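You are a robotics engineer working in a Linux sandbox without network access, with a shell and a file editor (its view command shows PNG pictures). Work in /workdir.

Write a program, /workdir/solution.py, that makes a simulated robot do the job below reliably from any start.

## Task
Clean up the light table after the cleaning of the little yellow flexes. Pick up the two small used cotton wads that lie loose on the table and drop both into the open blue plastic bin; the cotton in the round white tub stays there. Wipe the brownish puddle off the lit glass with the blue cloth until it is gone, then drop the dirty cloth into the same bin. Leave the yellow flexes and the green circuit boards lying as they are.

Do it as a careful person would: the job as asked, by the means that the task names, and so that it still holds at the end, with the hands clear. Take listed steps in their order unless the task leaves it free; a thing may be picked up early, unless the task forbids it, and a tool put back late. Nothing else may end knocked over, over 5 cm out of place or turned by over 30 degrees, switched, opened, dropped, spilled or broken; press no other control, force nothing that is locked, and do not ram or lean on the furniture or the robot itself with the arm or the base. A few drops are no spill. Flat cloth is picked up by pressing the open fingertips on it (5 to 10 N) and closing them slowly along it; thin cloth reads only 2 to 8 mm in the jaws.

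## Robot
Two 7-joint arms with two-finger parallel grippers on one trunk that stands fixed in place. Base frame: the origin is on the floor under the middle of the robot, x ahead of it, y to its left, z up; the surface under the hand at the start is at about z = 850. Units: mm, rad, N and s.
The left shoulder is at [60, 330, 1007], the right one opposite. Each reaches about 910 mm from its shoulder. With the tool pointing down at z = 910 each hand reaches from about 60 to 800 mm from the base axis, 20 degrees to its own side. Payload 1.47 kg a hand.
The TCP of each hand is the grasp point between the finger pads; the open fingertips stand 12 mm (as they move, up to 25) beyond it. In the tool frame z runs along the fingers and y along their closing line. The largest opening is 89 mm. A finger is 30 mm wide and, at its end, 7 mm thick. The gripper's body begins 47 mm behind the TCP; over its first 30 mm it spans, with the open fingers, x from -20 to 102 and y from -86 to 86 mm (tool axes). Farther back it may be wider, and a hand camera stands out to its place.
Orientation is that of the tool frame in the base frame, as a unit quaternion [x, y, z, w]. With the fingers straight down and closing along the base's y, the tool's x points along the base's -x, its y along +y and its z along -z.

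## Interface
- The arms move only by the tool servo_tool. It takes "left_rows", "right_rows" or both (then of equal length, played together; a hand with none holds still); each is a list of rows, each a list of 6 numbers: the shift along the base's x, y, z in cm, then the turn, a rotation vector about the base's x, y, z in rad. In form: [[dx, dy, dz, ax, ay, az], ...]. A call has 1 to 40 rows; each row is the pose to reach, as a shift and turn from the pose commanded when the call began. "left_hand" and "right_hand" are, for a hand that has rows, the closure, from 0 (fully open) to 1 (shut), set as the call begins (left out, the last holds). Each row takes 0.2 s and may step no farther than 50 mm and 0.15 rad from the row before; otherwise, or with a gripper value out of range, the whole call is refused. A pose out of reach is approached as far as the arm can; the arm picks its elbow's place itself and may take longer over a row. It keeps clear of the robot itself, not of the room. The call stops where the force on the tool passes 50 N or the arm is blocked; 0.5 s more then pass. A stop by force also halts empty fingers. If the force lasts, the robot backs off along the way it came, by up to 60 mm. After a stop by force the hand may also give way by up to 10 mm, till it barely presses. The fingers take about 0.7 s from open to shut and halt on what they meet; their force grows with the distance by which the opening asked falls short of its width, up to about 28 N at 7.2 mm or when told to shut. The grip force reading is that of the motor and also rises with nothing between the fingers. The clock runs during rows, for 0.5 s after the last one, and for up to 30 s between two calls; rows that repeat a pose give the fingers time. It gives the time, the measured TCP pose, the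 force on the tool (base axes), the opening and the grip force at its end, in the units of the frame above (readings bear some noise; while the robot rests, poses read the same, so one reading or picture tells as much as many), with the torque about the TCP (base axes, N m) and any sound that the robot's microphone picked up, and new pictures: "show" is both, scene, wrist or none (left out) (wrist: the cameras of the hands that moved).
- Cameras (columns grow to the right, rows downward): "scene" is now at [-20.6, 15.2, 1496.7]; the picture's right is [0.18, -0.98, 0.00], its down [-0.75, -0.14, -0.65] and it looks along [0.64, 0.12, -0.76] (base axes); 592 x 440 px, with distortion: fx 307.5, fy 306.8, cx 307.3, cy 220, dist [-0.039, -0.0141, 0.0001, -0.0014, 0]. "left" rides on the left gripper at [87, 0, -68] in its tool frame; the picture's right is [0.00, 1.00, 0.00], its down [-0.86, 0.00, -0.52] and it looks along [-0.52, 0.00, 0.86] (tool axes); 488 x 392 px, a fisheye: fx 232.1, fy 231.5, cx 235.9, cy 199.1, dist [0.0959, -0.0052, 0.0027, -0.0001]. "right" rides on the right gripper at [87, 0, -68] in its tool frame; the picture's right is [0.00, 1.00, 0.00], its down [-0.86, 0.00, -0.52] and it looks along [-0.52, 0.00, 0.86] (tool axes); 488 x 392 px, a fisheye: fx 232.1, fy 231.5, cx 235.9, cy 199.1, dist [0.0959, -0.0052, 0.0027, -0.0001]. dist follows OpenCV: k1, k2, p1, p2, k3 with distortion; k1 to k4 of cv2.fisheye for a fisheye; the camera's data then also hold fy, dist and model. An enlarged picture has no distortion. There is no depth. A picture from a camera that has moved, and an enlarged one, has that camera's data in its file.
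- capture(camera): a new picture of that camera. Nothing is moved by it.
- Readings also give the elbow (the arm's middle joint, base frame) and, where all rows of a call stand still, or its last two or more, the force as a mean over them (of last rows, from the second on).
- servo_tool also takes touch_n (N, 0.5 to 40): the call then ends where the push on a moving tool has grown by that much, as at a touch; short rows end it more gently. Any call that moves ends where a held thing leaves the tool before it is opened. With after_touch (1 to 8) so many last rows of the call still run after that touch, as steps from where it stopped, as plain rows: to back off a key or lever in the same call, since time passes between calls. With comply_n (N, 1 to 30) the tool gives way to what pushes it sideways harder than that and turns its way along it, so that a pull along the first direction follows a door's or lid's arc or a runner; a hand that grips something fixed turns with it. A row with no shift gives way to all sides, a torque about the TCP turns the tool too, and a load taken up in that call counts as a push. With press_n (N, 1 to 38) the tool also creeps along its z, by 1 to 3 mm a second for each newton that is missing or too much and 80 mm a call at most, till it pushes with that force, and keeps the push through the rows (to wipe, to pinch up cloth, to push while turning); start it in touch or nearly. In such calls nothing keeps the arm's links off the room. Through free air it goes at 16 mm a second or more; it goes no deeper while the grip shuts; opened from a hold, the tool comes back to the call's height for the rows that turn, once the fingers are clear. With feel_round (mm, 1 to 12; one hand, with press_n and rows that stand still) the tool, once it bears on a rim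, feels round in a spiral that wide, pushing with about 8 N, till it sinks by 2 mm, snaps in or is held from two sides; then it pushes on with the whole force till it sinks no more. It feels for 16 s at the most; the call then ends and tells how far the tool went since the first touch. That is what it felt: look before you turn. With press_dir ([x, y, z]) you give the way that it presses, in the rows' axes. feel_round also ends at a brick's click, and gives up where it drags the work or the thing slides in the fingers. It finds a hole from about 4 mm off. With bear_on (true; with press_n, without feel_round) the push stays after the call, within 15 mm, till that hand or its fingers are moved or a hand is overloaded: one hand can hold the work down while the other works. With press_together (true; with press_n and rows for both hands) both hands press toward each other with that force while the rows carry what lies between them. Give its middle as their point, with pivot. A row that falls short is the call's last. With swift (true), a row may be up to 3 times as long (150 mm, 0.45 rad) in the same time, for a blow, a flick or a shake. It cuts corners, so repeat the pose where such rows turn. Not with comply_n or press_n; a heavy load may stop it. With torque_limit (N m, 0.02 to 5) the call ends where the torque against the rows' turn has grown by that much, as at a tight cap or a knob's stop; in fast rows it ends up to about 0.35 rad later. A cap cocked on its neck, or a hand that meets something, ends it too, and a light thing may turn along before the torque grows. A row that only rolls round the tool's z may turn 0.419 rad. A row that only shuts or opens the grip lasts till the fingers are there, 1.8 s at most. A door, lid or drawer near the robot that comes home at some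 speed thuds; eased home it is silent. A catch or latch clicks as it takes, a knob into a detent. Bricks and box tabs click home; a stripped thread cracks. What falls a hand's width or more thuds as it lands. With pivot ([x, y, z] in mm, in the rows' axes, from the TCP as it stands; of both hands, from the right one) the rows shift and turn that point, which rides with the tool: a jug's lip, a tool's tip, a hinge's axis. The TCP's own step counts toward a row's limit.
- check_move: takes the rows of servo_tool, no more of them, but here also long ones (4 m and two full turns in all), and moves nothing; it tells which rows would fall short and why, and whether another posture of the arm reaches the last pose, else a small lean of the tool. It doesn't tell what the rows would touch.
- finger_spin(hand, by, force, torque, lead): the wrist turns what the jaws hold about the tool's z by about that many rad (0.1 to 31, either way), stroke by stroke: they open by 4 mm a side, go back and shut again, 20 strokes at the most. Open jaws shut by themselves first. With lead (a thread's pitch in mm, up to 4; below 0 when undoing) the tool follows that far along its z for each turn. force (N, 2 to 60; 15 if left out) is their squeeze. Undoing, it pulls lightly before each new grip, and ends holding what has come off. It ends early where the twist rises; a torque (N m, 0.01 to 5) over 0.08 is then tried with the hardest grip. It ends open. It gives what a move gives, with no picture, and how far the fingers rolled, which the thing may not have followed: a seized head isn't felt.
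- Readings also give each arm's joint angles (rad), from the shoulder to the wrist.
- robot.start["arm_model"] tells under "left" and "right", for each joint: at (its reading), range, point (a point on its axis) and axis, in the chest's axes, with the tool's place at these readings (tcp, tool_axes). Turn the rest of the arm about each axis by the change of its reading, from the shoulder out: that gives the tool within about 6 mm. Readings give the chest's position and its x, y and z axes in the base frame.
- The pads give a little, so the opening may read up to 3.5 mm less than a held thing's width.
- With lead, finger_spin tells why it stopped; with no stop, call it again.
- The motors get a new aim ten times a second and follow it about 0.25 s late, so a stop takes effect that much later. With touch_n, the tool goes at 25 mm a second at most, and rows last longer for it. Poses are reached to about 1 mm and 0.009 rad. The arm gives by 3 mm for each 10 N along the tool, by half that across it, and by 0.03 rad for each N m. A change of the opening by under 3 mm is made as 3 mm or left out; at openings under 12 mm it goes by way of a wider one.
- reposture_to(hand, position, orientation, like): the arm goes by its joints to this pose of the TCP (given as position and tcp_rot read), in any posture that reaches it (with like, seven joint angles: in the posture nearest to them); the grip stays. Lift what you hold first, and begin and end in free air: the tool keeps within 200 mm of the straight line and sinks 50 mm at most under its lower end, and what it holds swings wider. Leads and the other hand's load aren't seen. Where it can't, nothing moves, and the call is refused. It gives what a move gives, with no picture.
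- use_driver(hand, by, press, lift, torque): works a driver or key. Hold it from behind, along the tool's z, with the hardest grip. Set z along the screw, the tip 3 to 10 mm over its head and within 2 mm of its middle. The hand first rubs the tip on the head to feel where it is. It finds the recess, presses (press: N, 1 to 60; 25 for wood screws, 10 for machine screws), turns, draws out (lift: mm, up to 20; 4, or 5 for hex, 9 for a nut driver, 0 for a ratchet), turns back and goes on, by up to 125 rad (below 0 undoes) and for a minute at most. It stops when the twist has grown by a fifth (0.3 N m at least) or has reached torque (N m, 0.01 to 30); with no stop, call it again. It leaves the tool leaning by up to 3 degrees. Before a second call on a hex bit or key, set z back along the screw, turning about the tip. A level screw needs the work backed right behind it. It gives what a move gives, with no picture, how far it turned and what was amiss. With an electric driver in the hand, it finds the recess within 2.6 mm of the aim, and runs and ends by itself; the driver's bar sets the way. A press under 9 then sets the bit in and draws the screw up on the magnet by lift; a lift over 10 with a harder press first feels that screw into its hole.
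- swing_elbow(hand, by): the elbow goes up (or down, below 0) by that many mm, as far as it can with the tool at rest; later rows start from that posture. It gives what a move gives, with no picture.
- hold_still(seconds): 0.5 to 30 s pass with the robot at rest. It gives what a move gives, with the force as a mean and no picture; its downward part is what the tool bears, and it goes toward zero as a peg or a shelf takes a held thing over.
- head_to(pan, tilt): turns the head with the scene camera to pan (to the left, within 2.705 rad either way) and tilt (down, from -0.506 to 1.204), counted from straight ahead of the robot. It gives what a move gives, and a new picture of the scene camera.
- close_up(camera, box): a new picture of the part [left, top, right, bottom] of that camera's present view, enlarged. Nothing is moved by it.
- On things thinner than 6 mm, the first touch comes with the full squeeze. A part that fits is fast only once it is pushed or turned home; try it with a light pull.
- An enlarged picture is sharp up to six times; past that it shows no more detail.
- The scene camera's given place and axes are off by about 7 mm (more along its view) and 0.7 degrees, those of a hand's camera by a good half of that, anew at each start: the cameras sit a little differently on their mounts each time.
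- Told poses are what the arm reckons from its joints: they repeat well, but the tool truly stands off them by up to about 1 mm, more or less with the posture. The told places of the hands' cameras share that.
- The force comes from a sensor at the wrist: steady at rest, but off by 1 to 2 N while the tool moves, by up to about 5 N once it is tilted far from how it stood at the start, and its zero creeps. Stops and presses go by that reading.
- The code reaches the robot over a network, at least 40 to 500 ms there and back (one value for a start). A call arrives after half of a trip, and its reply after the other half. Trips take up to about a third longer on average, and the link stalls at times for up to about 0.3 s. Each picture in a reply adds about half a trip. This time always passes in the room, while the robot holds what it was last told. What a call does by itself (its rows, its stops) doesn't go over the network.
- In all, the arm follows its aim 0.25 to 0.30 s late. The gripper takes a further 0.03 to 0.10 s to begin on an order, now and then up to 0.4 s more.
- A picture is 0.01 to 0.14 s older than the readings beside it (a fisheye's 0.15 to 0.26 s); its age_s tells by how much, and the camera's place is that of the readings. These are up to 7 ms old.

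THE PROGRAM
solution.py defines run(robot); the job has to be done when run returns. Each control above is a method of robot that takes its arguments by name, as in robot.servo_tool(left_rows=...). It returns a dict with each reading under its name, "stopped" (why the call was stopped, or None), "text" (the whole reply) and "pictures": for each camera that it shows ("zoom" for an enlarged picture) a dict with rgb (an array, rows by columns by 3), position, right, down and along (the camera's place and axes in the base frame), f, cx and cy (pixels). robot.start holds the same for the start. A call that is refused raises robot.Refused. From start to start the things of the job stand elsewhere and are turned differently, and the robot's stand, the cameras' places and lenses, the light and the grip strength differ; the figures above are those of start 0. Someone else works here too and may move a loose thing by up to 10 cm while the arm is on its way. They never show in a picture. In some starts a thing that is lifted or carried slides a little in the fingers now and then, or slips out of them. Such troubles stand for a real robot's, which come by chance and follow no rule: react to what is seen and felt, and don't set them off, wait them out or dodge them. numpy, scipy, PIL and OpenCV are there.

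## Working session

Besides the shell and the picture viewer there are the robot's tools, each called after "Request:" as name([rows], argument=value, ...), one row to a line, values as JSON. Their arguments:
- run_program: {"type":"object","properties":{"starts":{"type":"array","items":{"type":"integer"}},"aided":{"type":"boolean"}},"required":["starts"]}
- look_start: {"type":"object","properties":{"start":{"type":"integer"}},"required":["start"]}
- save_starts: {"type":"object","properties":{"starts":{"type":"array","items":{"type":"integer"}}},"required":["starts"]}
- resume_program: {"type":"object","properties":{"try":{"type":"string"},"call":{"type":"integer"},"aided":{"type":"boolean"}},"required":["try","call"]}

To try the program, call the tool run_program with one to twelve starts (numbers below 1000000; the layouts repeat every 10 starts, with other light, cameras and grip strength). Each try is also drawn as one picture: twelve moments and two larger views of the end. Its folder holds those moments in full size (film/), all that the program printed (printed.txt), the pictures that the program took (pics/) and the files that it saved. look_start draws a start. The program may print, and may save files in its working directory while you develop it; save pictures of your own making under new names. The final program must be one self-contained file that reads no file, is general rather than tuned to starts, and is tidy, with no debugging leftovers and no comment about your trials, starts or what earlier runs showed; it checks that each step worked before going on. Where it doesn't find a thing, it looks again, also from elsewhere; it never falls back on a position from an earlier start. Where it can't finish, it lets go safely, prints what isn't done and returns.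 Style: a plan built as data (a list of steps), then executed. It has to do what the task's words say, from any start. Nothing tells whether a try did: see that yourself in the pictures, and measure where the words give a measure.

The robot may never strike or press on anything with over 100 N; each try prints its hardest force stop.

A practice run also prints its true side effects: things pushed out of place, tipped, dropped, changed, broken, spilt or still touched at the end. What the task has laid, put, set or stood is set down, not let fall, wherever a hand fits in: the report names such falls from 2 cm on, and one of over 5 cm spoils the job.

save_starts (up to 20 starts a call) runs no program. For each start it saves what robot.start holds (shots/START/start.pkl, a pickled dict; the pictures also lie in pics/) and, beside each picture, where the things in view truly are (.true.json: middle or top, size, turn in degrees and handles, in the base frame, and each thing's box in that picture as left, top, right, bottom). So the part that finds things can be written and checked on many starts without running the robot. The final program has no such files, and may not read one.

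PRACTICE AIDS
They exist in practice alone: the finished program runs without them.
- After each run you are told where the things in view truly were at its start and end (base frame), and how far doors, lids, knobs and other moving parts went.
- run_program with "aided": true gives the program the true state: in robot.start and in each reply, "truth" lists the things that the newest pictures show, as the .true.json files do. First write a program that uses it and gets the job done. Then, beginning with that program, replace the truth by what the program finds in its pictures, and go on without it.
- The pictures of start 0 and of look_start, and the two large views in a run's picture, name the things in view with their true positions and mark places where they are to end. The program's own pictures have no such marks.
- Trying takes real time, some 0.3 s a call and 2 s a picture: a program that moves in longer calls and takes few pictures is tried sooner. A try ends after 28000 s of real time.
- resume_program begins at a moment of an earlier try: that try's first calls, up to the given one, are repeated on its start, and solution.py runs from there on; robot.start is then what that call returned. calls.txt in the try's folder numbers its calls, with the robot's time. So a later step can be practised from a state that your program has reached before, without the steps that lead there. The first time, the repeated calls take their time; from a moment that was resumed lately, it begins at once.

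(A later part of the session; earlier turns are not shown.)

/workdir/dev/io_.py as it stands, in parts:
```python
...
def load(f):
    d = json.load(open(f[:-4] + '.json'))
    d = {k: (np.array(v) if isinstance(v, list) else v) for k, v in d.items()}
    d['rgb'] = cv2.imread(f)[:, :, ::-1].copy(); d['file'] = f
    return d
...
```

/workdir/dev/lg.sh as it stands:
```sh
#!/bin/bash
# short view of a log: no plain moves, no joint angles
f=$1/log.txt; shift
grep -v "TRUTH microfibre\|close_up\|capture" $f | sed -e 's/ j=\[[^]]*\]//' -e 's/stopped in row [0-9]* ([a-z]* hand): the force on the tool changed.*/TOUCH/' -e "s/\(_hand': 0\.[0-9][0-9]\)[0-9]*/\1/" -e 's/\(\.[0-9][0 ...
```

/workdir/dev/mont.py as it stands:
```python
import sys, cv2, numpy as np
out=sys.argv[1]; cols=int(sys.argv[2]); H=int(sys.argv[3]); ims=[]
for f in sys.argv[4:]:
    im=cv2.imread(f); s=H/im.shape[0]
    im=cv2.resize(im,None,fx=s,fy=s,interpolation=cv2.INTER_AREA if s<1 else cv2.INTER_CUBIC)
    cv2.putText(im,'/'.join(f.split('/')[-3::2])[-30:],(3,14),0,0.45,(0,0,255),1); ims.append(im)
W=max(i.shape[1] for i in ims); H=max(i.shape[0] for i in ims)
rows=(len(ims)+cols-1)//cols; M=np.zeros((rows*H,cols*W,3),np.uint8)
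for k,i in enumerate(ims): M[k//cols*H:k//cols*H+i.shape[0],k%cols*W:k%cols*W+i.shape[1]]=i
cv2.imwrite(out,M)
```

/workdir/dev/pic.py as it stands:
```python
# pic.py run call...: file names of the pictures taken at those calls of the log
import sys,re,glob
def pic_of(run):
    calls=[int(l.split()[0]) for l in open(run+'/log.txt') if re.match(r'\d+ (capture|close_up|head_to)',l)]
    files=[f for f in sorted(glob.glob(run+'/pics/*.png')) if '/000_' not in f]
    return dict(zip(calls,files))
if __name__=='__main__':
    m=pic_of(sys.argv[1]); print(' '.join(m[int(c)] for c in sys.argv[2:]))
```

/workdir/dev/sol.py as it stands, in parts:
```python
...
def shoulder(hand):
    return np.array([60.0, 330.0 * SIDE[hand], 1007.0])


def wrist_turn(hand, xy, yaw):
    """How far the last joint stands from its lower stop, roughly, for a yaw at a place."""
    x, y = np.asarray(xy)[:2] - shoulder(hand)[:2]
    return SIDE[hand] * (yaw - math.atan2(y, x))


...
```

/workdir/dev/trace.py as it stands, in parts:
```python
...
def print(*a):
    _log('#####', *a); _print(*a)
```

```bash
cd /workdir && grep -E "^(1|2|3|10|12|14|20|21|22|23|29|31|33|53|57|59|63) t=" runs/016_start5/log.txt | sed -e 's/F=.*el=/el=/' | cut -c1-190; W=190 dev/lg.sh runs/016_start5 | sed -n 131,260p; python3 - <<'E'
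import pickle
s=pickle.load(open('/workdir/shots/0/start.pkl','rb'))
for h in ('left','right'):
    m=s['arm_model'][h]
    print(h, m if not isinstance(m,dict) else {k:v for k,v in m.items()})
E
```

```text
1 t=2.1 servo left n=7 {'left_hand': 1.0} p=[ 290.  450. 1190.] [0.55 0.   0.  ] el=1229 j=[0.7, -0.9, -0.5, 1.9, -0.4, 2.0, -2.4]  
2 t=6.8 repos left n=0 {} p=[ 289.  451. 1191.] [ 0.55  0.   -0.  ] el=1219 j=[-2.3, 0.9, 2.6, 1.9, -0.5, 2.0, -2.3]  
3 t=8.2 servo left n=3 {'left_hand': 1.0} p=[ 289.  450. 1190.] [ 0.55 -0.   -0.  ] el=1219 j=[-2.3, 0.9, 2.6, 1.9, -0.5, 2.0, -2.3]  
10 t=27.6 servo left n=16 {'left_hand': 0.0} p=[ 614.   -8. 1032.] [0.52 0.01 0.  ] el=1186 j=[-2.3, -0.8, 2.5, 0.8, 0.5, 1.6, -2.3]  
12 t=31.6 servo left n=14 {'left_hand': 0.0} p=[ 486.   13. 1032.] [ 2.1   0.   -0.01] el=1276 j=[-1.6, -0.3, 2.0, 1.6, 0.3, 1.4, -0.6]  
14 t=37.4 servo left n=22 {'left_hand': 0.563612839684046} p=[ 529.  -61. 1031.] [-0.53  0.    0.  ] el=1237 j=[-2.2, -0.5, 2.8, 1.2, 0.2, 1.5, -3.1]  
20 t=54.9 servo left n=10 {} p=[ 530.  -61. 1032.] [-0.52 -0.    0.  ] el=1236 j=[-2.2, -0.5, 2.8, 1.2, 0.2, 1.5, -3.1]  
21 t=59.2 servo left n=17 {} p=[ 611.  384. 1167.] [0.26 0.01 0.  ] el=1254 j=[-3.0, -0.4, 2.7, 0.9, 0.2, 1.8, -3.1]  
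22 t=62.6 servo left n=12 {} p=[ 290.  450. 1190.] [ 0.55 -0.    0.  ] el=1238 j=[-2.5, 0.8, 2.6, 1.9, -0.4, 2.0, -2.5]  
23 t=66.2 servo left n=12 {} p=[ 611.  384. 1167.] [0.26 0.   0.  ] el=1255 j=[-3.0, -0.4, 2.7, 0.9, 0.2, 1.8, -3.1]  
29 t=87.0 servo left n=12 {} p=[ 609.  390. 1167.] [ 0.52  0.   -0.  ] el=1244 j=[-2.7, -0.5, 2.2, 0.9, 0.5, 1.9, -3.0]  
31 t=94.0 servo left n=12 {} p=[ 609.  390. 1167.] [ 0.52 -0.   -0.  ] el=1239 j=[-2.7, -0.6, 2.1, 0.9, 0.5, 1.9, -3.0]  
33 t=96.1 servo left n=3 {} p=[ 591.  365. 1167.] [ 0.53  0.   -0.  ] el=1260 j=[-2.5, -0.5, 2.0, 1.1, 0.4, 1.8, -2.9]  
53 t=125.8 servo left n=13 {} p=[ 663.  303. 1102.] [2.09 0.   0.  ] el=1215 j=[-2.7, -0.7, 2.2, 0.9, 0.5, 1.8, -1.2]  
57 t=132.4 servo left n=14 {'left_hand': 0.0} p=[ 590.  207. 1031.] [ 3.67  0.   -0.  ] el=1250 j=[-1.9, -0.6, 1.8, 1.6, 0.5, 1.5, 0.4]  
59 t=135.7 servo left n=9 {} p=[ 565.  364. 1168.] [ 3.67 -0.   -0.  ] el=1267 j=[-2.3, -0.4, 1.8, 1.2, 0.5, 1.8, 0.2]  
63 t=143.1 servo left n=12 {'left_hand': 0.5236496185288102} p=[ 683.  207. 1031.] [2.36 0.   0.  ] el=1195 j=[-2.5, -0.8, 2.2, 1.0, 0.6, 1.6, -0.8]  
85 t=198.5 servo left n=5 {'left_hand': 0.0} p=[ 603.  311. 1032.] [ 2.36 -0.    0.  ] F=[-0.6, -0.2, 0.2] w=88.8 gf=0.0 el=1265  
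   > find_wads [Wad([665.  249.3] c=7.9 19x26)] (0.1s)
87 t=202.5 servo left n=14 {'left_hand': 0.0} p=[ 604.  188. 1032.] [3.93 0.   0.  ] F=[-0.6, -0.1, -0.2] w=88.8 gf=0.1 el=1232  
   > find_wads [Wad([665.2 248.9] c=7.5 19x26)] (0.1s)
   > measure_wad [Wad([665.3 249.3] c=7.5 19x26), 655 pts at [693. 249.]] (0.3s)
89 t=205.3 servo left n=8 {} p=[ 553.  340. 1168.] [ 3.93  0.   -0.  ] F=[-0.7, 0.0, 0.0] w=88.8 gf=0.2 el=1273  
   > find_bin Bin([569.8 357.7], 219) (0.2s)
   > plan_wad_grasp [[690.15, 213.81, 1031.0, 2.09, 0.0, 0.0], [676.43, 230.87, 900.41, 2.09, -0.16, 0.29], [672.55, 237.61, 877.7, 2.09, -0.16, 0.29], 45.49] (1.2s)
91 t=211.0 servo left n=16 {'left_hand': 0.48} p=[ 690.  213. 1031.] [2.09 0.   0.  ] F=[-0.3, -0.1, 0.2] w=45.2 gf=0.0 el=1189  
92 t=217.3 servo left n=15 {'touch_n': 7} p=[677. 230. 900.] [ 2.1  -0.16  0.29] F=[-0.3, -0.1, 0.2] w=45.2 gf=0.1 el=1137  
   > find_wads [Wad([669.9 242.5] c=5.8 23x27)] (0.1s)
94 t=221.6 servo left n=18 {'touch_n': 2.5} p=[672. 238. 877.] [ 2.1  -0.16  0.28] F=[-0.4, 0.0, 0.5] w=45.2 gf=0.1 el=1139 TOUCH
95 t=223.8 servo left n=5 {'left_hand': 1.0, 'press_n': 2} p=[672. 238. 878.] [ 2.1  -0.16  0.28] F=[0.0, 0.1, 1.3] w=0.0 gf=25.0 el=1139  
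      TRUTH cotton wad [659.0, 252.0, 855.0] 
96 t=225.4 servo left n=4 {} p=[676. 231. 900.] [ 2.1  -0.16  0.28] F=[-0.4, -0.4, 0.3] w=0.0 gf=24.4 el=1138  
      TRUTH cotton wad [663.0, 245.0, 877.0] 
97 t=227.2 servo left n=3 {'left_hand': 0.48} p=[676. 231. 900.] [ 2.1  -0.16  0.28] F=[-0.4, 0.0, 0.0] w=45.6 gf=0.1 el=1138  
      TRUTH cotton wad [664.0, 253.0, 854.0] 
98 t=229.9 servo left n=10 {} p=[ 691.  214. 1032.] [2.09 0.   0.  ] F=[-0.4, -0.1, -0.1] w=45.6 gf=0.2 el=1186  
##### Setback: the wad did not come up.
99 t=231.7 servo left n=5 {'left_hand': 0.0} p=[ 622.  324. 1032.] [ 2.1 -0.  -0. ] F=[-0.5, -0.1, 0.3] w=88.4 gf=0.1 el=1255  
   > find_wads [Wad([662.8 251.6] c=7.9 19x27)] (0.1s)
101 t=235.9 servo left n=14 {'left_hand': 0.0} p=[ 587.  208. 1032.] [ 3.66 -0.   -0.  ] F=[-0.8, -0.1, 0.0] w=88.4 gf=0.1 el=1246  
   > find_wads [Wad([662.6 252.2] c=7.7 19x26)] (0.1s)
   > measure_wad [Wad([662.4 251.8] c=7.7 19x26), 638 pts at [693. 251.]] (0.3s)
103 t=238.8 servo left n=8 {} p=[ 548.  346. 1168.] [3.67 0.   0.  ] F=[-0.1, -0.3, -0.1] w=88.4 gf=0.1 el=1276  
   > find_bin Bin([570.6 356.9], 219) (0.3s)
   > plan_wad_grasp SETBACK there is no room for the hand there
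##### Setback: there is no room for the hand there.
105 t=242.9 servo left n=6 {'left_hand': 0.0} p=[ 588.  208. 1032.] [ 3.66 -0.    0.  ] F=[-0.5, -0.7, -0.4] w=88.4 gf=0.1 el=1245  
   > find_wads [Wad([662.  251.6] c=7.8 19x27)] (0.1s)
107 t=247.0 servo left n=14 {'left_hand': 0.0} p=[ 618.  327. 1032.] [ 2.1 -0.   0. ] F=[-0.3, -0.1, -0.3] w=88.4 gf=0.0 el=1258  
   > find_wads [Wad([662.3 252.1] c=8.0 19x26)] (0.1s)
   > measure_wad [Wad([662.4 251.7] c=8.0 19x26), 756 pts at [700. 267.]] (0.3s)
109 t=249.6 servo left n=7 {} p=[ 558.  379. 1168.] [ 2.09  0.   -0.  ] F=[-0.2, -0.1, 0.0] w=88.4 gf=0.1 el=1282  
   > find_bin Bin([570.7 352.7], 219) (0.3s)
   > plan_wad_grasp SETBACK there is no room for the hand there
##### Setback: there is no room for the hand there.
111 t=253.6 servo left n=5 {'left_hand': 0.0} p=[ 619.  326. 1031.] [2.09 0.   0.  ] F=[-0.4, -0.1, 0.0] w=88.4 gf=0.1 el=1258  
   > find_wads [Wad([662.2 252.1] c=8.1 19x26)] (0.1s)
113 t=257.6 servo left n=14 {'left_hand': 0.0} p=[ 587.  209. 1033.] [3.66 0.01 0.  ] F=[-0.3, -0.3, -0.4] w=88.4 gf=0.1 el=1249  
   > find_wads [Wad([662.8 251.7] c=7.8 19x26)] (0.1s)
   > measure_wad [Wad([662.6 252.2] c=7.8 19x26), 639 pts at [694. 254.]] (0.3s)
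115 t=260.4 servo left n=8 {} p=[ 548.  340. 1167.] [3.66 0.   0.  ] F=[-0.6, -0.1, 0.2] w=88.4 gf=0.1 el=1276  
   > find_bin Bin([570.7 356.6], 219) (0.3s)
   > plan_wad_grasp SETBACK there is no room for the hand there
##### Setback: there is no room for the hand there.
##### NOT done: the second cotton wad is in the bin.
117 t=265.9 servo left n=13 {} p=[ 419.  396. 1178.] [ 2.11 -0.    0.  ] F=[-0.5, 0.3, -0.4] w=88.4 gf=0.1 el=1290  
118 t=269.3 servo left n=13 {} p=[ 290.  450. 1190.] [ 0.55  0.   -0.  ] F=[-0.4, -0.3, -0.1] w=88.4 gf=0.0 el=1275  
119 head_to {'pan': 0.0, 'tilt': 0.85}
   > find_bin Bin([586.7 377.8], 221) (0.4s)
121 t=274.7 servo left n=11 {'left_hand': 0.0} p=[ 422.  112. 1094.] [0.   0.43 0.  ] F=[0.0, -0.3, -0.1] w=88.4 gf=0.0 el=1283  
   > inspect_glass None (0.1s)
123 t=277.8 servo left n=10 {} p=[ 290.  451. 1191.] [ 0.55  0.   -0.  ] F=[-0.3, -0.3, -0.3] w=88.4 gf=0.1 el=1272  
124 head_to {'pan': 0.0, 'tilt': 0.85}
   > find_bin Bin([586.7 377.6], 221) (0.4s)
   > find_cloth 6095 pts at [349. -93.] (0.0s)
125 t=283.5 servo left n=15 {'left_hand': 0.0} p=[ 373.  -80. 1081.] [0.53 0.   0.01] F=[-0.2, -0.1, -0.2] w=88.4 gf=0.1 el=1287  
   > find_cloth 9747 pts at [ 341. -105.] (0.0s)
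   > plan_cloth_grasp [[340.98, -104.45, 1031.0, 0.0, 0.0, 0.0], [340.98, -104.45, 886.4, 0.0, 0.0, 0.0], [340.98, -104.45, 862.4, 0.0, 0.0, 0.0], 89.0] (0.0s)
127 t=285.9 servo left n=6 {'left_hand': 0.0} p=[ 341. -104. 1031.] [-0.01 -0.01  0.  ] F=[0.1, -0.2, -0.3] w=88.4 gf=0.0 el=1286  
128 t=292.6 servo left n=16 {'touch_n': 7} p=[ 342. -104.  887.] [ 0.   -0.01 -0.  ] F=[0.0, 0.2, -0.1] w=88.4 gf=0.2 el=1266  
   > cloth_is_at True (0.0s)
130 t=296.7 servo left n=18 {'touch_n': 2.5} p=[ 341. -105.  864.] [0. 0. 0.] F=[-0.1, -0.2, 1.2] w=88.8 gf=0.2 el=1261 TOUCH
131 t=298.1 servo left n=3 {'left_hand': 0.0, 'press_n': 7} p=[ 341. -106.  863.] [0.   0.01 0.  ] F=[-0.6, 0.8, 7.3] w=89.2 gf=1.0 el=1260  
132 t=299.9 servo left n=3 {'left_hand': 0.14, 'press_n': 7} p=[ 342. -106.  868.] [ 0.    0.01 -0.01] F=[-0.3, -0.9, 6.8] w=76.0 gf=1.5 el=1262  
133 t=301.7 servo left n=3 {'left_hand': 0.29, 'press_n': 7} p=[ 342. -106.  871.] [ 0.    0.01 -0.01] F=[0.1, -0.4, 5.9] w=63.2 gf=1.1 el=1263  
134 t=303.5 servo left n=3 {'left_hand': 0.43, 'press_n': 7} p=[ 342. -106.  874.] [ 0.    0.01 -0.01] F=[0.0, -0.3, 6.9] w=49.6 gf=0.5 el=1264  
135 t=305.3 servo left n=3 {'left_hand': 0.58, 'press_n': 7} p=[ 342. -106.  875.] [ 0.    0.01 -0.  ] F=[0.3, 0.2, 7.2] w=36.4 gf=0.0 el=1264  
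136 t=307.1 servo left n=3 {'left_hand': 0.75, 'press_n': 7} p=[ 342. -105.  876.] [ 0.    0.01 -0.01] F=[0.0, 0.2, 6.8] w=20.8 gf=1.2 el=1265  
137 t=308.6 servo left n=3 {'left_hand': 0.86, 'press_n': 7} p=[ 342. -106.  876.] [ 0.  0. -0.] F=[-0.1, 0.1, 6.9] w=11.2 gf=1.2 el=1264  
138 t=310.6 servo left n=3 {'left_hand': 1.0, 'press_n': 7} p=[ 341. -106.  876.] [ 0.    0.01 -0.  ] F=[-1.3, 0.9, 7.7] w=3.2 gf=27.2 el=1264  
139 t=312.0 servo left n=3 {} p=[ 340. -102.  882.] [ 0.  0. -0.] F=[-0.2, 0.0, -0.4] w=3.2 gf=28.3 el=1267  
140 t=315.0 servo left n=11 {} p=[ 341. -105. 1032.] [-0.01 -0.   -0.  ] F=[0.0, -0.1, -0.2] w=3.2 gf=28.2 el=1286  
141 t=317.0 servo left n=6 {} p=[ 342. -105. 1096.] [-0.01 -0.01  0.01] F=[-0.4, 0.1, -0.5] w=3.2 gf=28.1 el=1283  
142 t=318.4 servo left n=3 {'left_hand': 1.0} p=[ 342. -105. 1097.] [-0.01 -0.01  0.01] F=[-0.3, -0.4, -0.2] w=3.2 gf=27.9 el=1283  
   > pick_up_cloth None (0.7s)
143 t=323.2 servo left n=20 {} p=[ 610.  384. 1166.] [0.26 0.   0.  ] F=[-0.4, 0.1, -0.7] w=3.2 gf=27.7 el=1255  
   > find_bin Bin([567.8 353.5], 219) (0.2s)
145 t=325.1 servo left n=3 {} p=[ 593.  360. 1167.] [ 0.27 -0.   -0.01] F=[-0.1, -0.2, -0.5] w=3.2 gf=27.7 el=1269  
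   > find_bin Bin([568. 353.], 219) (0.2s)
   > plan_wipe [[579.72, 79.89, 875.02, 1.57, 0.0, 0.0], [511.72, 79.89, 875.02, 1.57, 0.0, 0.0], [579.72, 99.14, 875.02, 1.57, 0.0, 0.0], [511.72, 99.14, 875.02, 1.57, 0.0, 0.0], [579.72, 1
147 t=329.0 servo left n=12 {} p=[ 545.   99. 1098.] [ 1.56 -0.    0.  ] F=[-0.7, -0.3, 0.0] w=3.2 gf=28.2 el=1278  
148 t=338.0 servo left n=22 {'touch_n': 7} p=[545.  99. 897.] [ 1.58  0.   -0.  ] F=[-0.3, -0.1, 0.1] w=3.2 gf=27.6 el=1269  
149 t=341.2 servo left n=16 {'touch_n': 2.5} p=[546.  99. 878.] [ 1.57  0.   -0.  ] F=[-0.1, 0.0, 1.2] w=3.2 gf=27.8 el=1265 TOUCH
150 t=343.0 servo left n=5 {'press_n': 6} p=[579.  80. 878.] [ 1.57 -0.01 -0.  ] F=[-1.6, 0.8, 5.1] w=3.2 gf=27.9 el=1243  
151 t=345.3 servo left n=8 {'press_n': 6} p=[514.  80. 878.] [1.57 0.   0.  ] F=[1.9, -0.3, 5.4] w=3.2 gf=27.5 el=1274  
152 t=346.7 servo left n=3 {'press_n': 6} p=[510.  97. 877.] [ 1.57  0.   -0.  ] F=[0.1, -2.4, 6.2] w=3.2 gf=28.2 el=1279  
153 t=349.1 servo left n=8 {'press_n': 6} p=[579. 101. 878.] [ 1.57 -0.    0.  ] F=[-2.2, -0.2, 5.4] w=3.2 gf=28.0 el=1249  
154 t=350.4 servo left n=3 {'press_n': 6} p=[581. 117. 878.] [ 1.57  0.   -0.  ] F=[-0.4, -2.4, 6.0] w=3.2 gf=28.4 el=1252  
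155 t=352.9 servo left n=8 {'press_n': 6} p=[513. 120. 877.] [ 1.58  0.   -0.  ] F=[1.9, -0.2, 6.1] w=3.2 gf=27.7 el=1282  
156 t=355.2 servo left n=8 {'press_n': 6} p=[577. 119. 877.] [ 1.57 -0.01 -0.  ] F=[-2.0, 0.6, 7.1] w=3.2 gf=27.9 el=1253  
157 t=356.6 servo left n=3 {'press_n': 6} p=[580. 100. 877.] [1.57 0.   0.01] F=[-0.8, 1.7, 6.7] w=3.2 gf=28.1 el=1248  
158 t=359.0 servo left n=8 {'press_n': 6} p=[513.  99. 877.] [ 1.58  0.   -0.01] F=[1.9, -0.7, 6.1] w=3.2 gf=28.2 el=1279  
159 t=360.5 servo left n=3 {'press_n': 6} p=[512.  80. 878.] [1.57 0.   0.  ] F=[0.1, 2.1, 7.1] w=3.2 gf=27.7 el=1275  
160 t=362.8 servo left n=8 {'press_n': 6} p=[578.  78. 878.] [ 1.57 -0.    0.  ] F=[-2.4, 0.1, 6.8] w=3.2 gf=27.7 el=1244  
161 t=364.6 servo left n=5 {'press_n': 6} p=[548.  99. 877.] [ 1.57  0.   -0.  ] F=[1.8, -1.1, 5.4] w=3.2 gf=27.7 el=1264  
162 t=368.0 servo left n=13 {} p=[ 546.  100. 1093.] [ 1.57 -0.01 -0.  ] F=[0.0, -0.2, -0.3] w=3.2 gf=28.2 el=1279  
163 t=371.2 servo left n=12 {} p=[ 330.  260. 1097.] [1.57 0.   0.01] F=[-0.1, 0.4, -0.2] w=3.2 gf=27.9 el=1264  
164 t=374.6 servo right n=13 {'right_hand': 0.0} p=[ 405.   -2. 1080.] [-0.53  0.46  0.38] F=[0.0, 0.3, 0.1] w=88.8 gf=0.0 el=1289  
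   > inspect_glass None (0.1s)
##### Done: the puddle is wiped off the glass.
166 t=378.1 servo right n=12 {} p=[ 289. -451. 1190.] [-0.55  0.    0.01] F=[-0.5, 0.1, 0.5] w=88.8 gf=0.1 el=1201  
167 t=381.2 servo left n=11 {} p=[ 568.  379. 1167.] [ 1.57  0.   -0.  ] F=[-0.2, -0.1, -0.2] w=3.2 gf=28.0 el=1285  
   > find_bin Bin([580.3 338.8], 400) (0.3s)
   > plan_drop [[575.2, 344.98, 1097.31, 2.26, 0.0, 0.0], [575.2, 344.98, 965.0, 2.26, 0.0, 0.0]] (0.0s)
169 t=384.1 servo left n=7 {} p=[ 575.  345. 1097.] [ 2.26 -0.    0.  ] F=[0.3, 0.3, -0.3] w=3.2 gf=28.5 el=1290  
   > bin_is_at True (0.1s)
171 t=390.7 servo left n=15 {'touch_n': 7} p=[576. 344. 964.] [ 2.27 -0.    0.  ] F=[-0.3, 0.0, -0.1] w=3.2 gf=27.8 el=1288  
172 t=392.1 servo left n=2 {'left_hand': 0.84} p=[576. 345. 965.] [ 2.27 -0.   -0.01] F=[-0.5, 0.0, -0.2] w=14.0 gf=0.1 el=1288  
173 t=393.5 servo left n=2 {'left_hand': 0.68} p=[576. 345. 965.] [ 2.27 -0.   -0.01] F=[-0.2, -0.1, 0.2] w=28.0 gf=0.1 el=1288  
174 t=395.1 servo left n=2 {'left_hand': 0.49} p=[576. 345. 965.] [ 2.27 -0.   -0.01] F=[-0.3, -0.1, 0.1] w=45.2 gf=0.0 el=1288  
175 t=397.5 servo left n=8 {} p=[ 575.  344. 1097.] [2.27 0.   0.  ] F=[0.0, 0.0, -0.2] w=45.2 gf=0.1 el=1290  
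176 t=399.1 servo left n=4 {} p=[ 563.  357. 1167.] [ 2.36 -0.    0.  ] F=[-0.1, 0.4, 0.0] w=45.2 gf=0.2 el=1287  
   > find_bin Bin([572.3 352.6], 219) (0.4s)
   > cloth_on_floor True (0.0s)
##### Done: the cloth is in the bin.
179 t=403.9 servo left n=15 {} p=[ 290.  450. 1190.] [ 0.55  0.   -0.  ] F=[-0.2, 0.3, -0.3] w=45.2 gf=0.2 el=1271  
##### Done: the hands are clear.
left {'at': [1.01578, -0.32149, -0.3372, 1.69245, -0.10804, 1.75004, -2.46685], 'range': [[-3.05433, 3.05433], [-2.02458, 2.05949], [-3.05433, 3.05433], [-0.05236, 3.15905], [-3.05433, 3.05433], [-1.65806, 3.10669], [-3.05433, 3.05433]], 'point': [[60.0, 330.0, 0.0], [60.0, 330.0, 0.0], [11.2, 408.7, 278.0], [50.8, 377.9, 293.6], [307.9, 182.4, 431.4], [307.9, 182.4, 431.4], [367.5, 134.9, 334.6]], 'axis': [[0.0, 0.0, -1.0], [0.8499, 0.5269, 0.0], [0.1665, -0.2685, -0.9488], [0.6367, 0.764, -0.1045], [-0.7676, 0.615, -0.1808], [0.625, 0.7806, 0.0015], [-0.0029, 0.0004, 1.0]], 'slides': [False, False, False, False, False, False, False], 'tcp': [368.0, 134.8, 184.8], 'tool_axes': [[-1.0, 0.0005, -0.0029], [0.0005, 1.0, -0.0004], [0.0029, -0.0004, -1.0]]}
right {'at': [1.06465, -0.31189, -0.37664, 1.61844, -0.11624, 1.812, -2.46475], 'range': [[-3.05433, 3.05433], [-2.02458, 2.05949], [-3.05433, 3.05433], [-0.05236, 3.15905], [-3.05433, 3.05433], [-1.65806, 3.10669], [-3.05433, 3.05433]], 'point': [[60.0, -330.0, 0.0], [60.0, -330.0, 0.0], [16.4, -408.6, 278.9], [55.8, -377.4, 293.8], [306.4, -187.7, 450.6], [306.4, -187.7, 450.6], [365.7, -140.1, 353.7]], 'axis': [[0.0, 0.0, 1.0], [-0.8747, 0.4848, 0.0], [-0.1487, -0.2684, 0.9518], [-0.6436, 0.757, 0.1129], [0.757, 0.6079, 0.2396], [-0.6262, 0.7797, 0.0002], [0.0004, 0.0006, -1.0]], 'slides': [False, False, False, False, False, False, False], 'tcp': [365.7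, -140.0, 203.9], 'tool_axes': [[-1.0, 0.0002, -0.0004], [0.0002, 1.0, 0.0006], [0.0004, 0.0006, -1.0]]}
```

```bash
cd /workdir && python3 dev/mont.py view/a.png 3 392 $(python3 dev/pic.py runs/016_start5 32 36 43 54 65 168)
```

```text
(no output)
```

View /workdir/view/a.png

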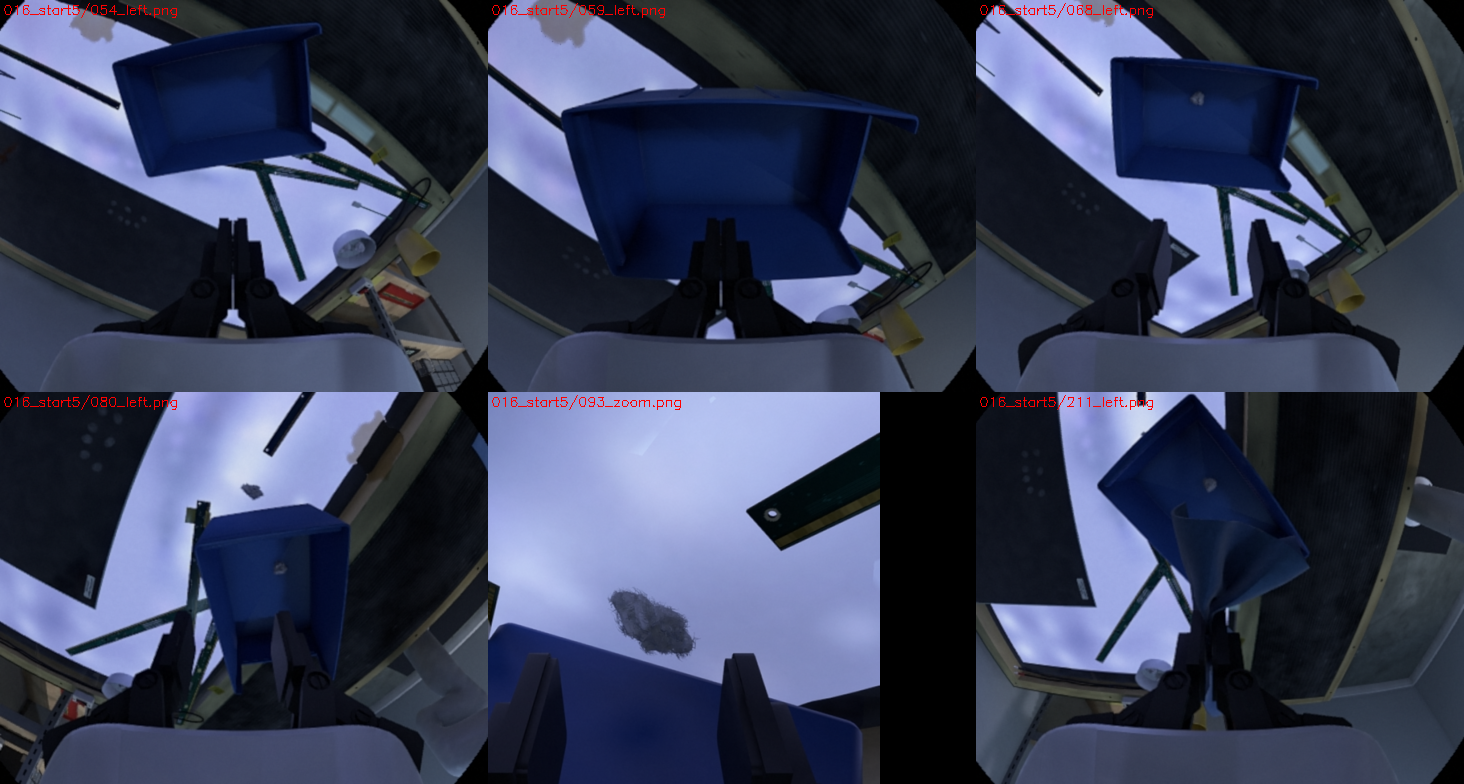

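```bash
cd /workdir && cat > dev/t8.py <<'E'
import re,glob,math,numpy as np,sys
sys.path.insert(0,'dev'); from sol import *
rows=[]
for f in glob.glob('runs/01[1-9]_*/log.txt'):
    for l in open(f):
        m=re.match(r'\d+ t=\S+ (?:servo|repos) (left|right) .*p=\[([^\]]*)\] \[([^\]]*)\].* j=\[([^\]]*)\]',l)
        if m:
            h=m[1]; p=np.array(m[2].split(),float); a=np.array(m[3].split(),float); j=np.array(m[4].split(','),float)
            if len(a)<3 or np.hypot(*a[1:3])>0.05: continue
            rows.append((np.linalg.norm(p[:2]-shoulder(h)[:2]),p[2],wrist_turn(h,p,a[0])-j[6],j[6],j[0],j[1],j[4]))
R=np.array(rows); print(len(R))
for lo in range(150,750,50):
    s=R[(R[:,0]>=lo)&(R[:,0]<lo+50)]
    if len(s): print(lo,len(s),np.percentile(s[:,2],[0,10,50,90,100]).round(2),'j5',np.percentile(s[:,6],[0,50,100]))
E
python3 dev/t8.py; grep -E " t=" runs/016_start0/log.txt | sed -e 's/n=[0-9]* {[^}]*}//' -e 's/F=.*el=/el=/' | cut -c1-150 | awk 'NR<12 || NR%4==0'
```

```text
1021
250 160 [1.36 1.87 2.47 3.07 3.76] j5 [-1.  -0.4  0.5]
300 91 [2.12 2.13 2.81 3.23 3.89] j5 [-1.3 -0.4  0.8]
350 30 [2.07 2.3  2.78 3.02 3.43] j5 [-1.2 -0.4  0.3]
400 51 [2.2  2.47 3.12 3.31 3.59] j5 [-1.2  0.   0.6]
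450 60 [2.37 2.71 3.13 3.35 3.49] j5 [-1.3 -0.   0.4]
500 248 [2.35 2.44 3.09 3.37 3.6 ] j5 [-1.4 -0.1  0.6]
550 245 [2.41 2.62 3.24 3.47 3.62] j5 [-1.3  0.1  0.7]
600 124 [2.55 2.7  3.19 3.38 3.51] j5 [-1.5  0.1  0.7]
650 12 [2.73 2.73 3.02 3.2  3.21] j5 [-1.  -0.4  0.1]
1 t=2.5 servo left  p=[ 290.  450. 1189.] [ 0.55 -0.   -0.  ] el=1235 j=[0.7, -0.8, -0.5, 1.9, -0.4, 2.0, -2.5]  
2 t=7.0 repos left  p=[ 290.  451. 1189.] [ 0.54 -0.   -0.  ] el=1224 j=[-2.3, 0.9, 2.6, 1.9, -0.5, 2.0, -2.4]  
3 t=8.2 servo left  p=[ 290.  451. 1189.] [ 0.54 -0.   -0.  ] el=1224 j=[-2.3, 0.9, 2.6, 1.9, -0.5, 2.0, -2.4]  
4 t=10.8 servo right  p=[ 290. -451. 1190.] [-0.55  0.    0.  ] el=1229 j=[0.7, -0.9, -0.5, 1.9, -0.4, 2.0, -2.4]  
5 t=15.3 repos right  p=[ 290. -451. 1190.] [-0.55  0.    0.  ] el=1219 j=[-2.3, 0.9, 2.6, 1.9, -0.5, 2.0, -2.3]  
6 t=16.5 servo right  p=[ 291. -451. 1190.] [-0.55 -0.    0.  ] el=1219 j=[-2.3, 0.9, 2.6, 1.9, -0.5, 2.0, -2.3]  
10 t=24.3 servo right  p=[ 603. -214. 1031.] [-0.52  0.   -0.  ] el=1259 j=[-2.1, -0.5, 2.1, 1.5, 0.4, 1.4, -2.7]  
12 t=28.0 servo right  p=[ 480. -240. 1033.] [-2.1  0.  -0. ] el=1273 j=[-1.2, -0.5, 1.1, 2.0, 0.5, 1.4, -1.2]  
14 t=32.6 servo right  p=[ 530. -160. 1031.] [ 0.    0.01 -0.  ] el=1287 j=[-0.9, 0.3, 1.4, 1.8, -0.3, 1.3, -2.6]  
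15 t=38.8 servo right  p=[ 530. -159.  898.] [ 0. -0. -0.] el=1266 j=[-0.7, 0.4, 1.2, 2.0, -0.5, 1.0, -2.5]  
17 t=42.4 servo right  p=[ 530. -160.  874.] [ 0. -0.  0.] el=1259 j=[-0.7, 0.5, 1.1, 2.0, -0.5, 1.0, -2.4] stopped in row 14 (right hand): the force 
18 t=44.4 servo right  p=[ 530. -160.  875.] [ 0. -0. -0.] el=1260 j=[-0.7, 0.5, 1.1, 2.0, -0.5, 1.0, -2.4]  
23 t=55.8 servo right  p=[ 315.  146. 1031.] [-1.43  0.    0.  ] el=1274 j=[0.3, 0.3, 1.0, 1.6, -0.3, 1.4, -0.4]  
28 t=64.3 servo right  p=[314. 147. 935.] [-1.44 -0.   -0.  ] el=1265 j=[0.3, 0.4, 0.9, 1.8, -0.3, 1.1, -0.4]  
34 t=75.7 servo left  p=[ 679.  194. 1032.] [ 0.52  0.   -0.  ] el=1196 j=[-2.5, -0.8, 2.2, 1.0, 0.6, 1.6, -2.7]  
41 t=91.7 servo left  p=[608. 156. 875.] [ 1.31  0.   -0.  ] el=1210 j=[-2.0, -0.7, 2.1, 1.7, 0.7, 1.1, -2.0] stopped in row 14 (left hand): the force
45 t=101.5 servo left  p=[ 336.  175. 1167.] [ 1.31 -0.   -0.  ] el=1252 j=[-0.7, -0.7, 0.7, 1.9, 0.4, 1.9, -1.8]  
51 t=112.0 servo left  p=[319. 146. 935.] [ 1.67 -0.01 -0.01] el=1180 j=[-0.6, -1.0, 1.0, 2.5, 0.8, 1.4, -1.6]  
57 t=120.0 servo left  p=[ 290.  450. 1189.] [ 0.55 -0.   -0.  ] el=1275 j=[-0.3, -0.6, -0.1, 1.9, -0.0, 1.8, -3.0]  
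66 t=134.9 servo right  p=[ 343. -204. 1031.] [0.01 0.   0.  ] el=1279 j=[0.3, -0.6, 0.1, 2.4, 0.1, 1.3, -2.8]  
71 t=147.8 servo right  p=[ 345. -202.  867.] [0.   0.   0.01] el=1297 j=[0.3, -0.4, 0.2, 2.7, 0.1, 0.8, -2.8]  
75 t=154.5 servo right  p=[ 344. -202.  876.] [ 0.  0. -0.] el=1296 j=[0.3, -0.4, 0.2, 2.7, 0.1, 0.8, -2.8]  
79 t=162.0 servo right  p=[ 342. -203. 1031.] [ 0.01 -0.   -0.  ] el=1280 j=[0.3, -0.6, 0.1, 2.4, 0.1, 1.3, -2.8]  
84 t=172.3 servo right  p=[ 550.   -0. 1100.] [-1.57  0.    0.  ] el=1246 j=[0.4, 0.5, 0.2, 1.0, -0.1, 1.6, -0.9]  
88 t=188.0 servo right  p=[583.  22. 878.] [-1.57 -0.01 -0.  ] el=1210 j=[0.4, 0.6, 0.2, 1.4, -0.1, 1.1, -0.9]  
92 t=195.1 servo right  p=[584. -21. 878.] [-1.57 -0.01 -0.  ] el=1227 j=[0.4, 0.6, 0.2, 1.5, -0.1, 1.1, -1.0]  
96 t=202.2 servo right  p=[586.  19. 878.] [-1.58  0.01 -0.  ] el=1212 j=[0.4, 0.6, 0.2, 1.4, -0.2, 1.1, -0.9]  
100 t=213.2 servo right  p=[ 330. -260. 1100.] [-1.57  0.    0.  ] el=1269 j=[0.2, -0.7, 0.0, 2.2, 0.0, 1.6, -1.3]  
106 t=227.0 servo right  p=[ 322.  149. 1100.] [-3.01  0.   -0.01] el=1274 j=[0.7, 0.3, 0.5, 1.3, -0.1, 1.6, 1.0]  
111 t=237.1 servo right  p=[322. 149. 964.] [-3.02 -0.01  0.  ] el=1275 j=[0.7, 0.3, 0.5, 1.7, -0.1, 1.2, 1.0]  
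```

```bash
cd /workdir && for r in runs/011_start0 runs/012_start*; do echo $r; grep -E " t=" $r/log.txt | awk '{ if (match($0,/j=\[[^,]*/)) { v=substr($0,RSTART+3,RLENGTH-3)+0; if (v>2.75 || v<-2.75 || $3=="repos") print } }' | sed -e 's/n=[0-9]* {[^}]*}//' -e 's/F=.*el=/el=/' -e 's/F=.* j=/j=/' | cut -c1-200 | head -12; done; grep -n "REFUSED\|Setback" runs/012_start*/log.txt | head
```

```text
runs/011_start0
runs/012_start1
runs/012_start2
162 t=380.7 repos right  p=[ 528.  -62. 1072.] [-0.52 -0.01 -0.  ] j=[-0.4, 0.5, 1.2, 1.4, -0.4, 1.5, -1.8]  
runs/012_start3
29 t=63.1 servo left  p=[ 697.  249. 1031.] [ 0.52 -0.   -0.  ] j=[2.8, -0.9, -2.0, 0.9, -0.8, 1.7, -2.2]  
30 t=68.1 repos left  p=[ 697.  250. 1031.] [ 0.53 -0.   -0.  ] j=[-0.3, 0.9, 1.0, 0.9, -0.7, 1.7, -2.2]  
runs/012_start5
97 t=179.7 servo left  p=[ 689.   23. 1071.] [ 2.89  0.25 -0.12] j=[3.1, -1.0, -1.6, 0.9, -1.2, 1.6, 0.6]  
98 t=190.0 repos left  p=[ 689.   23. 1071.] [ 2.89  0.25 -0.12] j=[-0.1, 1.0, 1.4, 0.9, -1.1, 1.6, 0.6]  
runs/012_start6
runs/012_start7
16 t=39.9 servo right  p=[ 379.  111. 1031.] [ 0.25 -0.   -0.  ] j=[3.1, -0.7, -1.6, 1.5, -0.7, 1.6, -2.0]  
132 t=237.0 servo right  p=[ 696. -122. 1072.] [-2.36  0.13  0.04] j=[3.0, -0.9, -2.0, 0.8, -0.9, 1.7, -0.2]  
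165 t=302.1 servo right  p=[ 696. -122. 1071.] [-2.35  0.13  0.04] j=[3.0, -0.9, -2.1, 0.8, -0.8, 1.7, -0.2]  
166 t=308.6 repos right  p=[ 696. -122. 1071.] [-2.35  0.13  0.04] j=[-0.1, 0.8, 1.0, 0.8, -0.7, 1.6, -0.2]  
runs/012_start8
runs/012_start2/log.txt:198:##### Setback: the cloth did not land in the bin.
runs/012_start2/log.txt:253:##### Setback: the cloth is not in view.
runs/012_start2/log.txt:265:##### Setback: the cloth is not where it was seen.
runs/012_start2/log.txt:323:##### Setback: the cloth is not in view.
runs/012_start2/log.txt:335:##### Setback: the cloth is not where it was seen.
runs/012_start2/log.txt:348:##### Setback: the cloth is not where it was seen.
runs/012_start5/log.txt:63:##### Setback: the bin's place is unsure.
runs/012_start5/log.txt:77:##### Setback: no wad lies where one was seen.
runs/012_start5/log.txt:129:##### Setback: the fingers did not meet the table where it should be.
runs/012_start5/log.txt:168:##### Setback: the bin's place is unsure.
```

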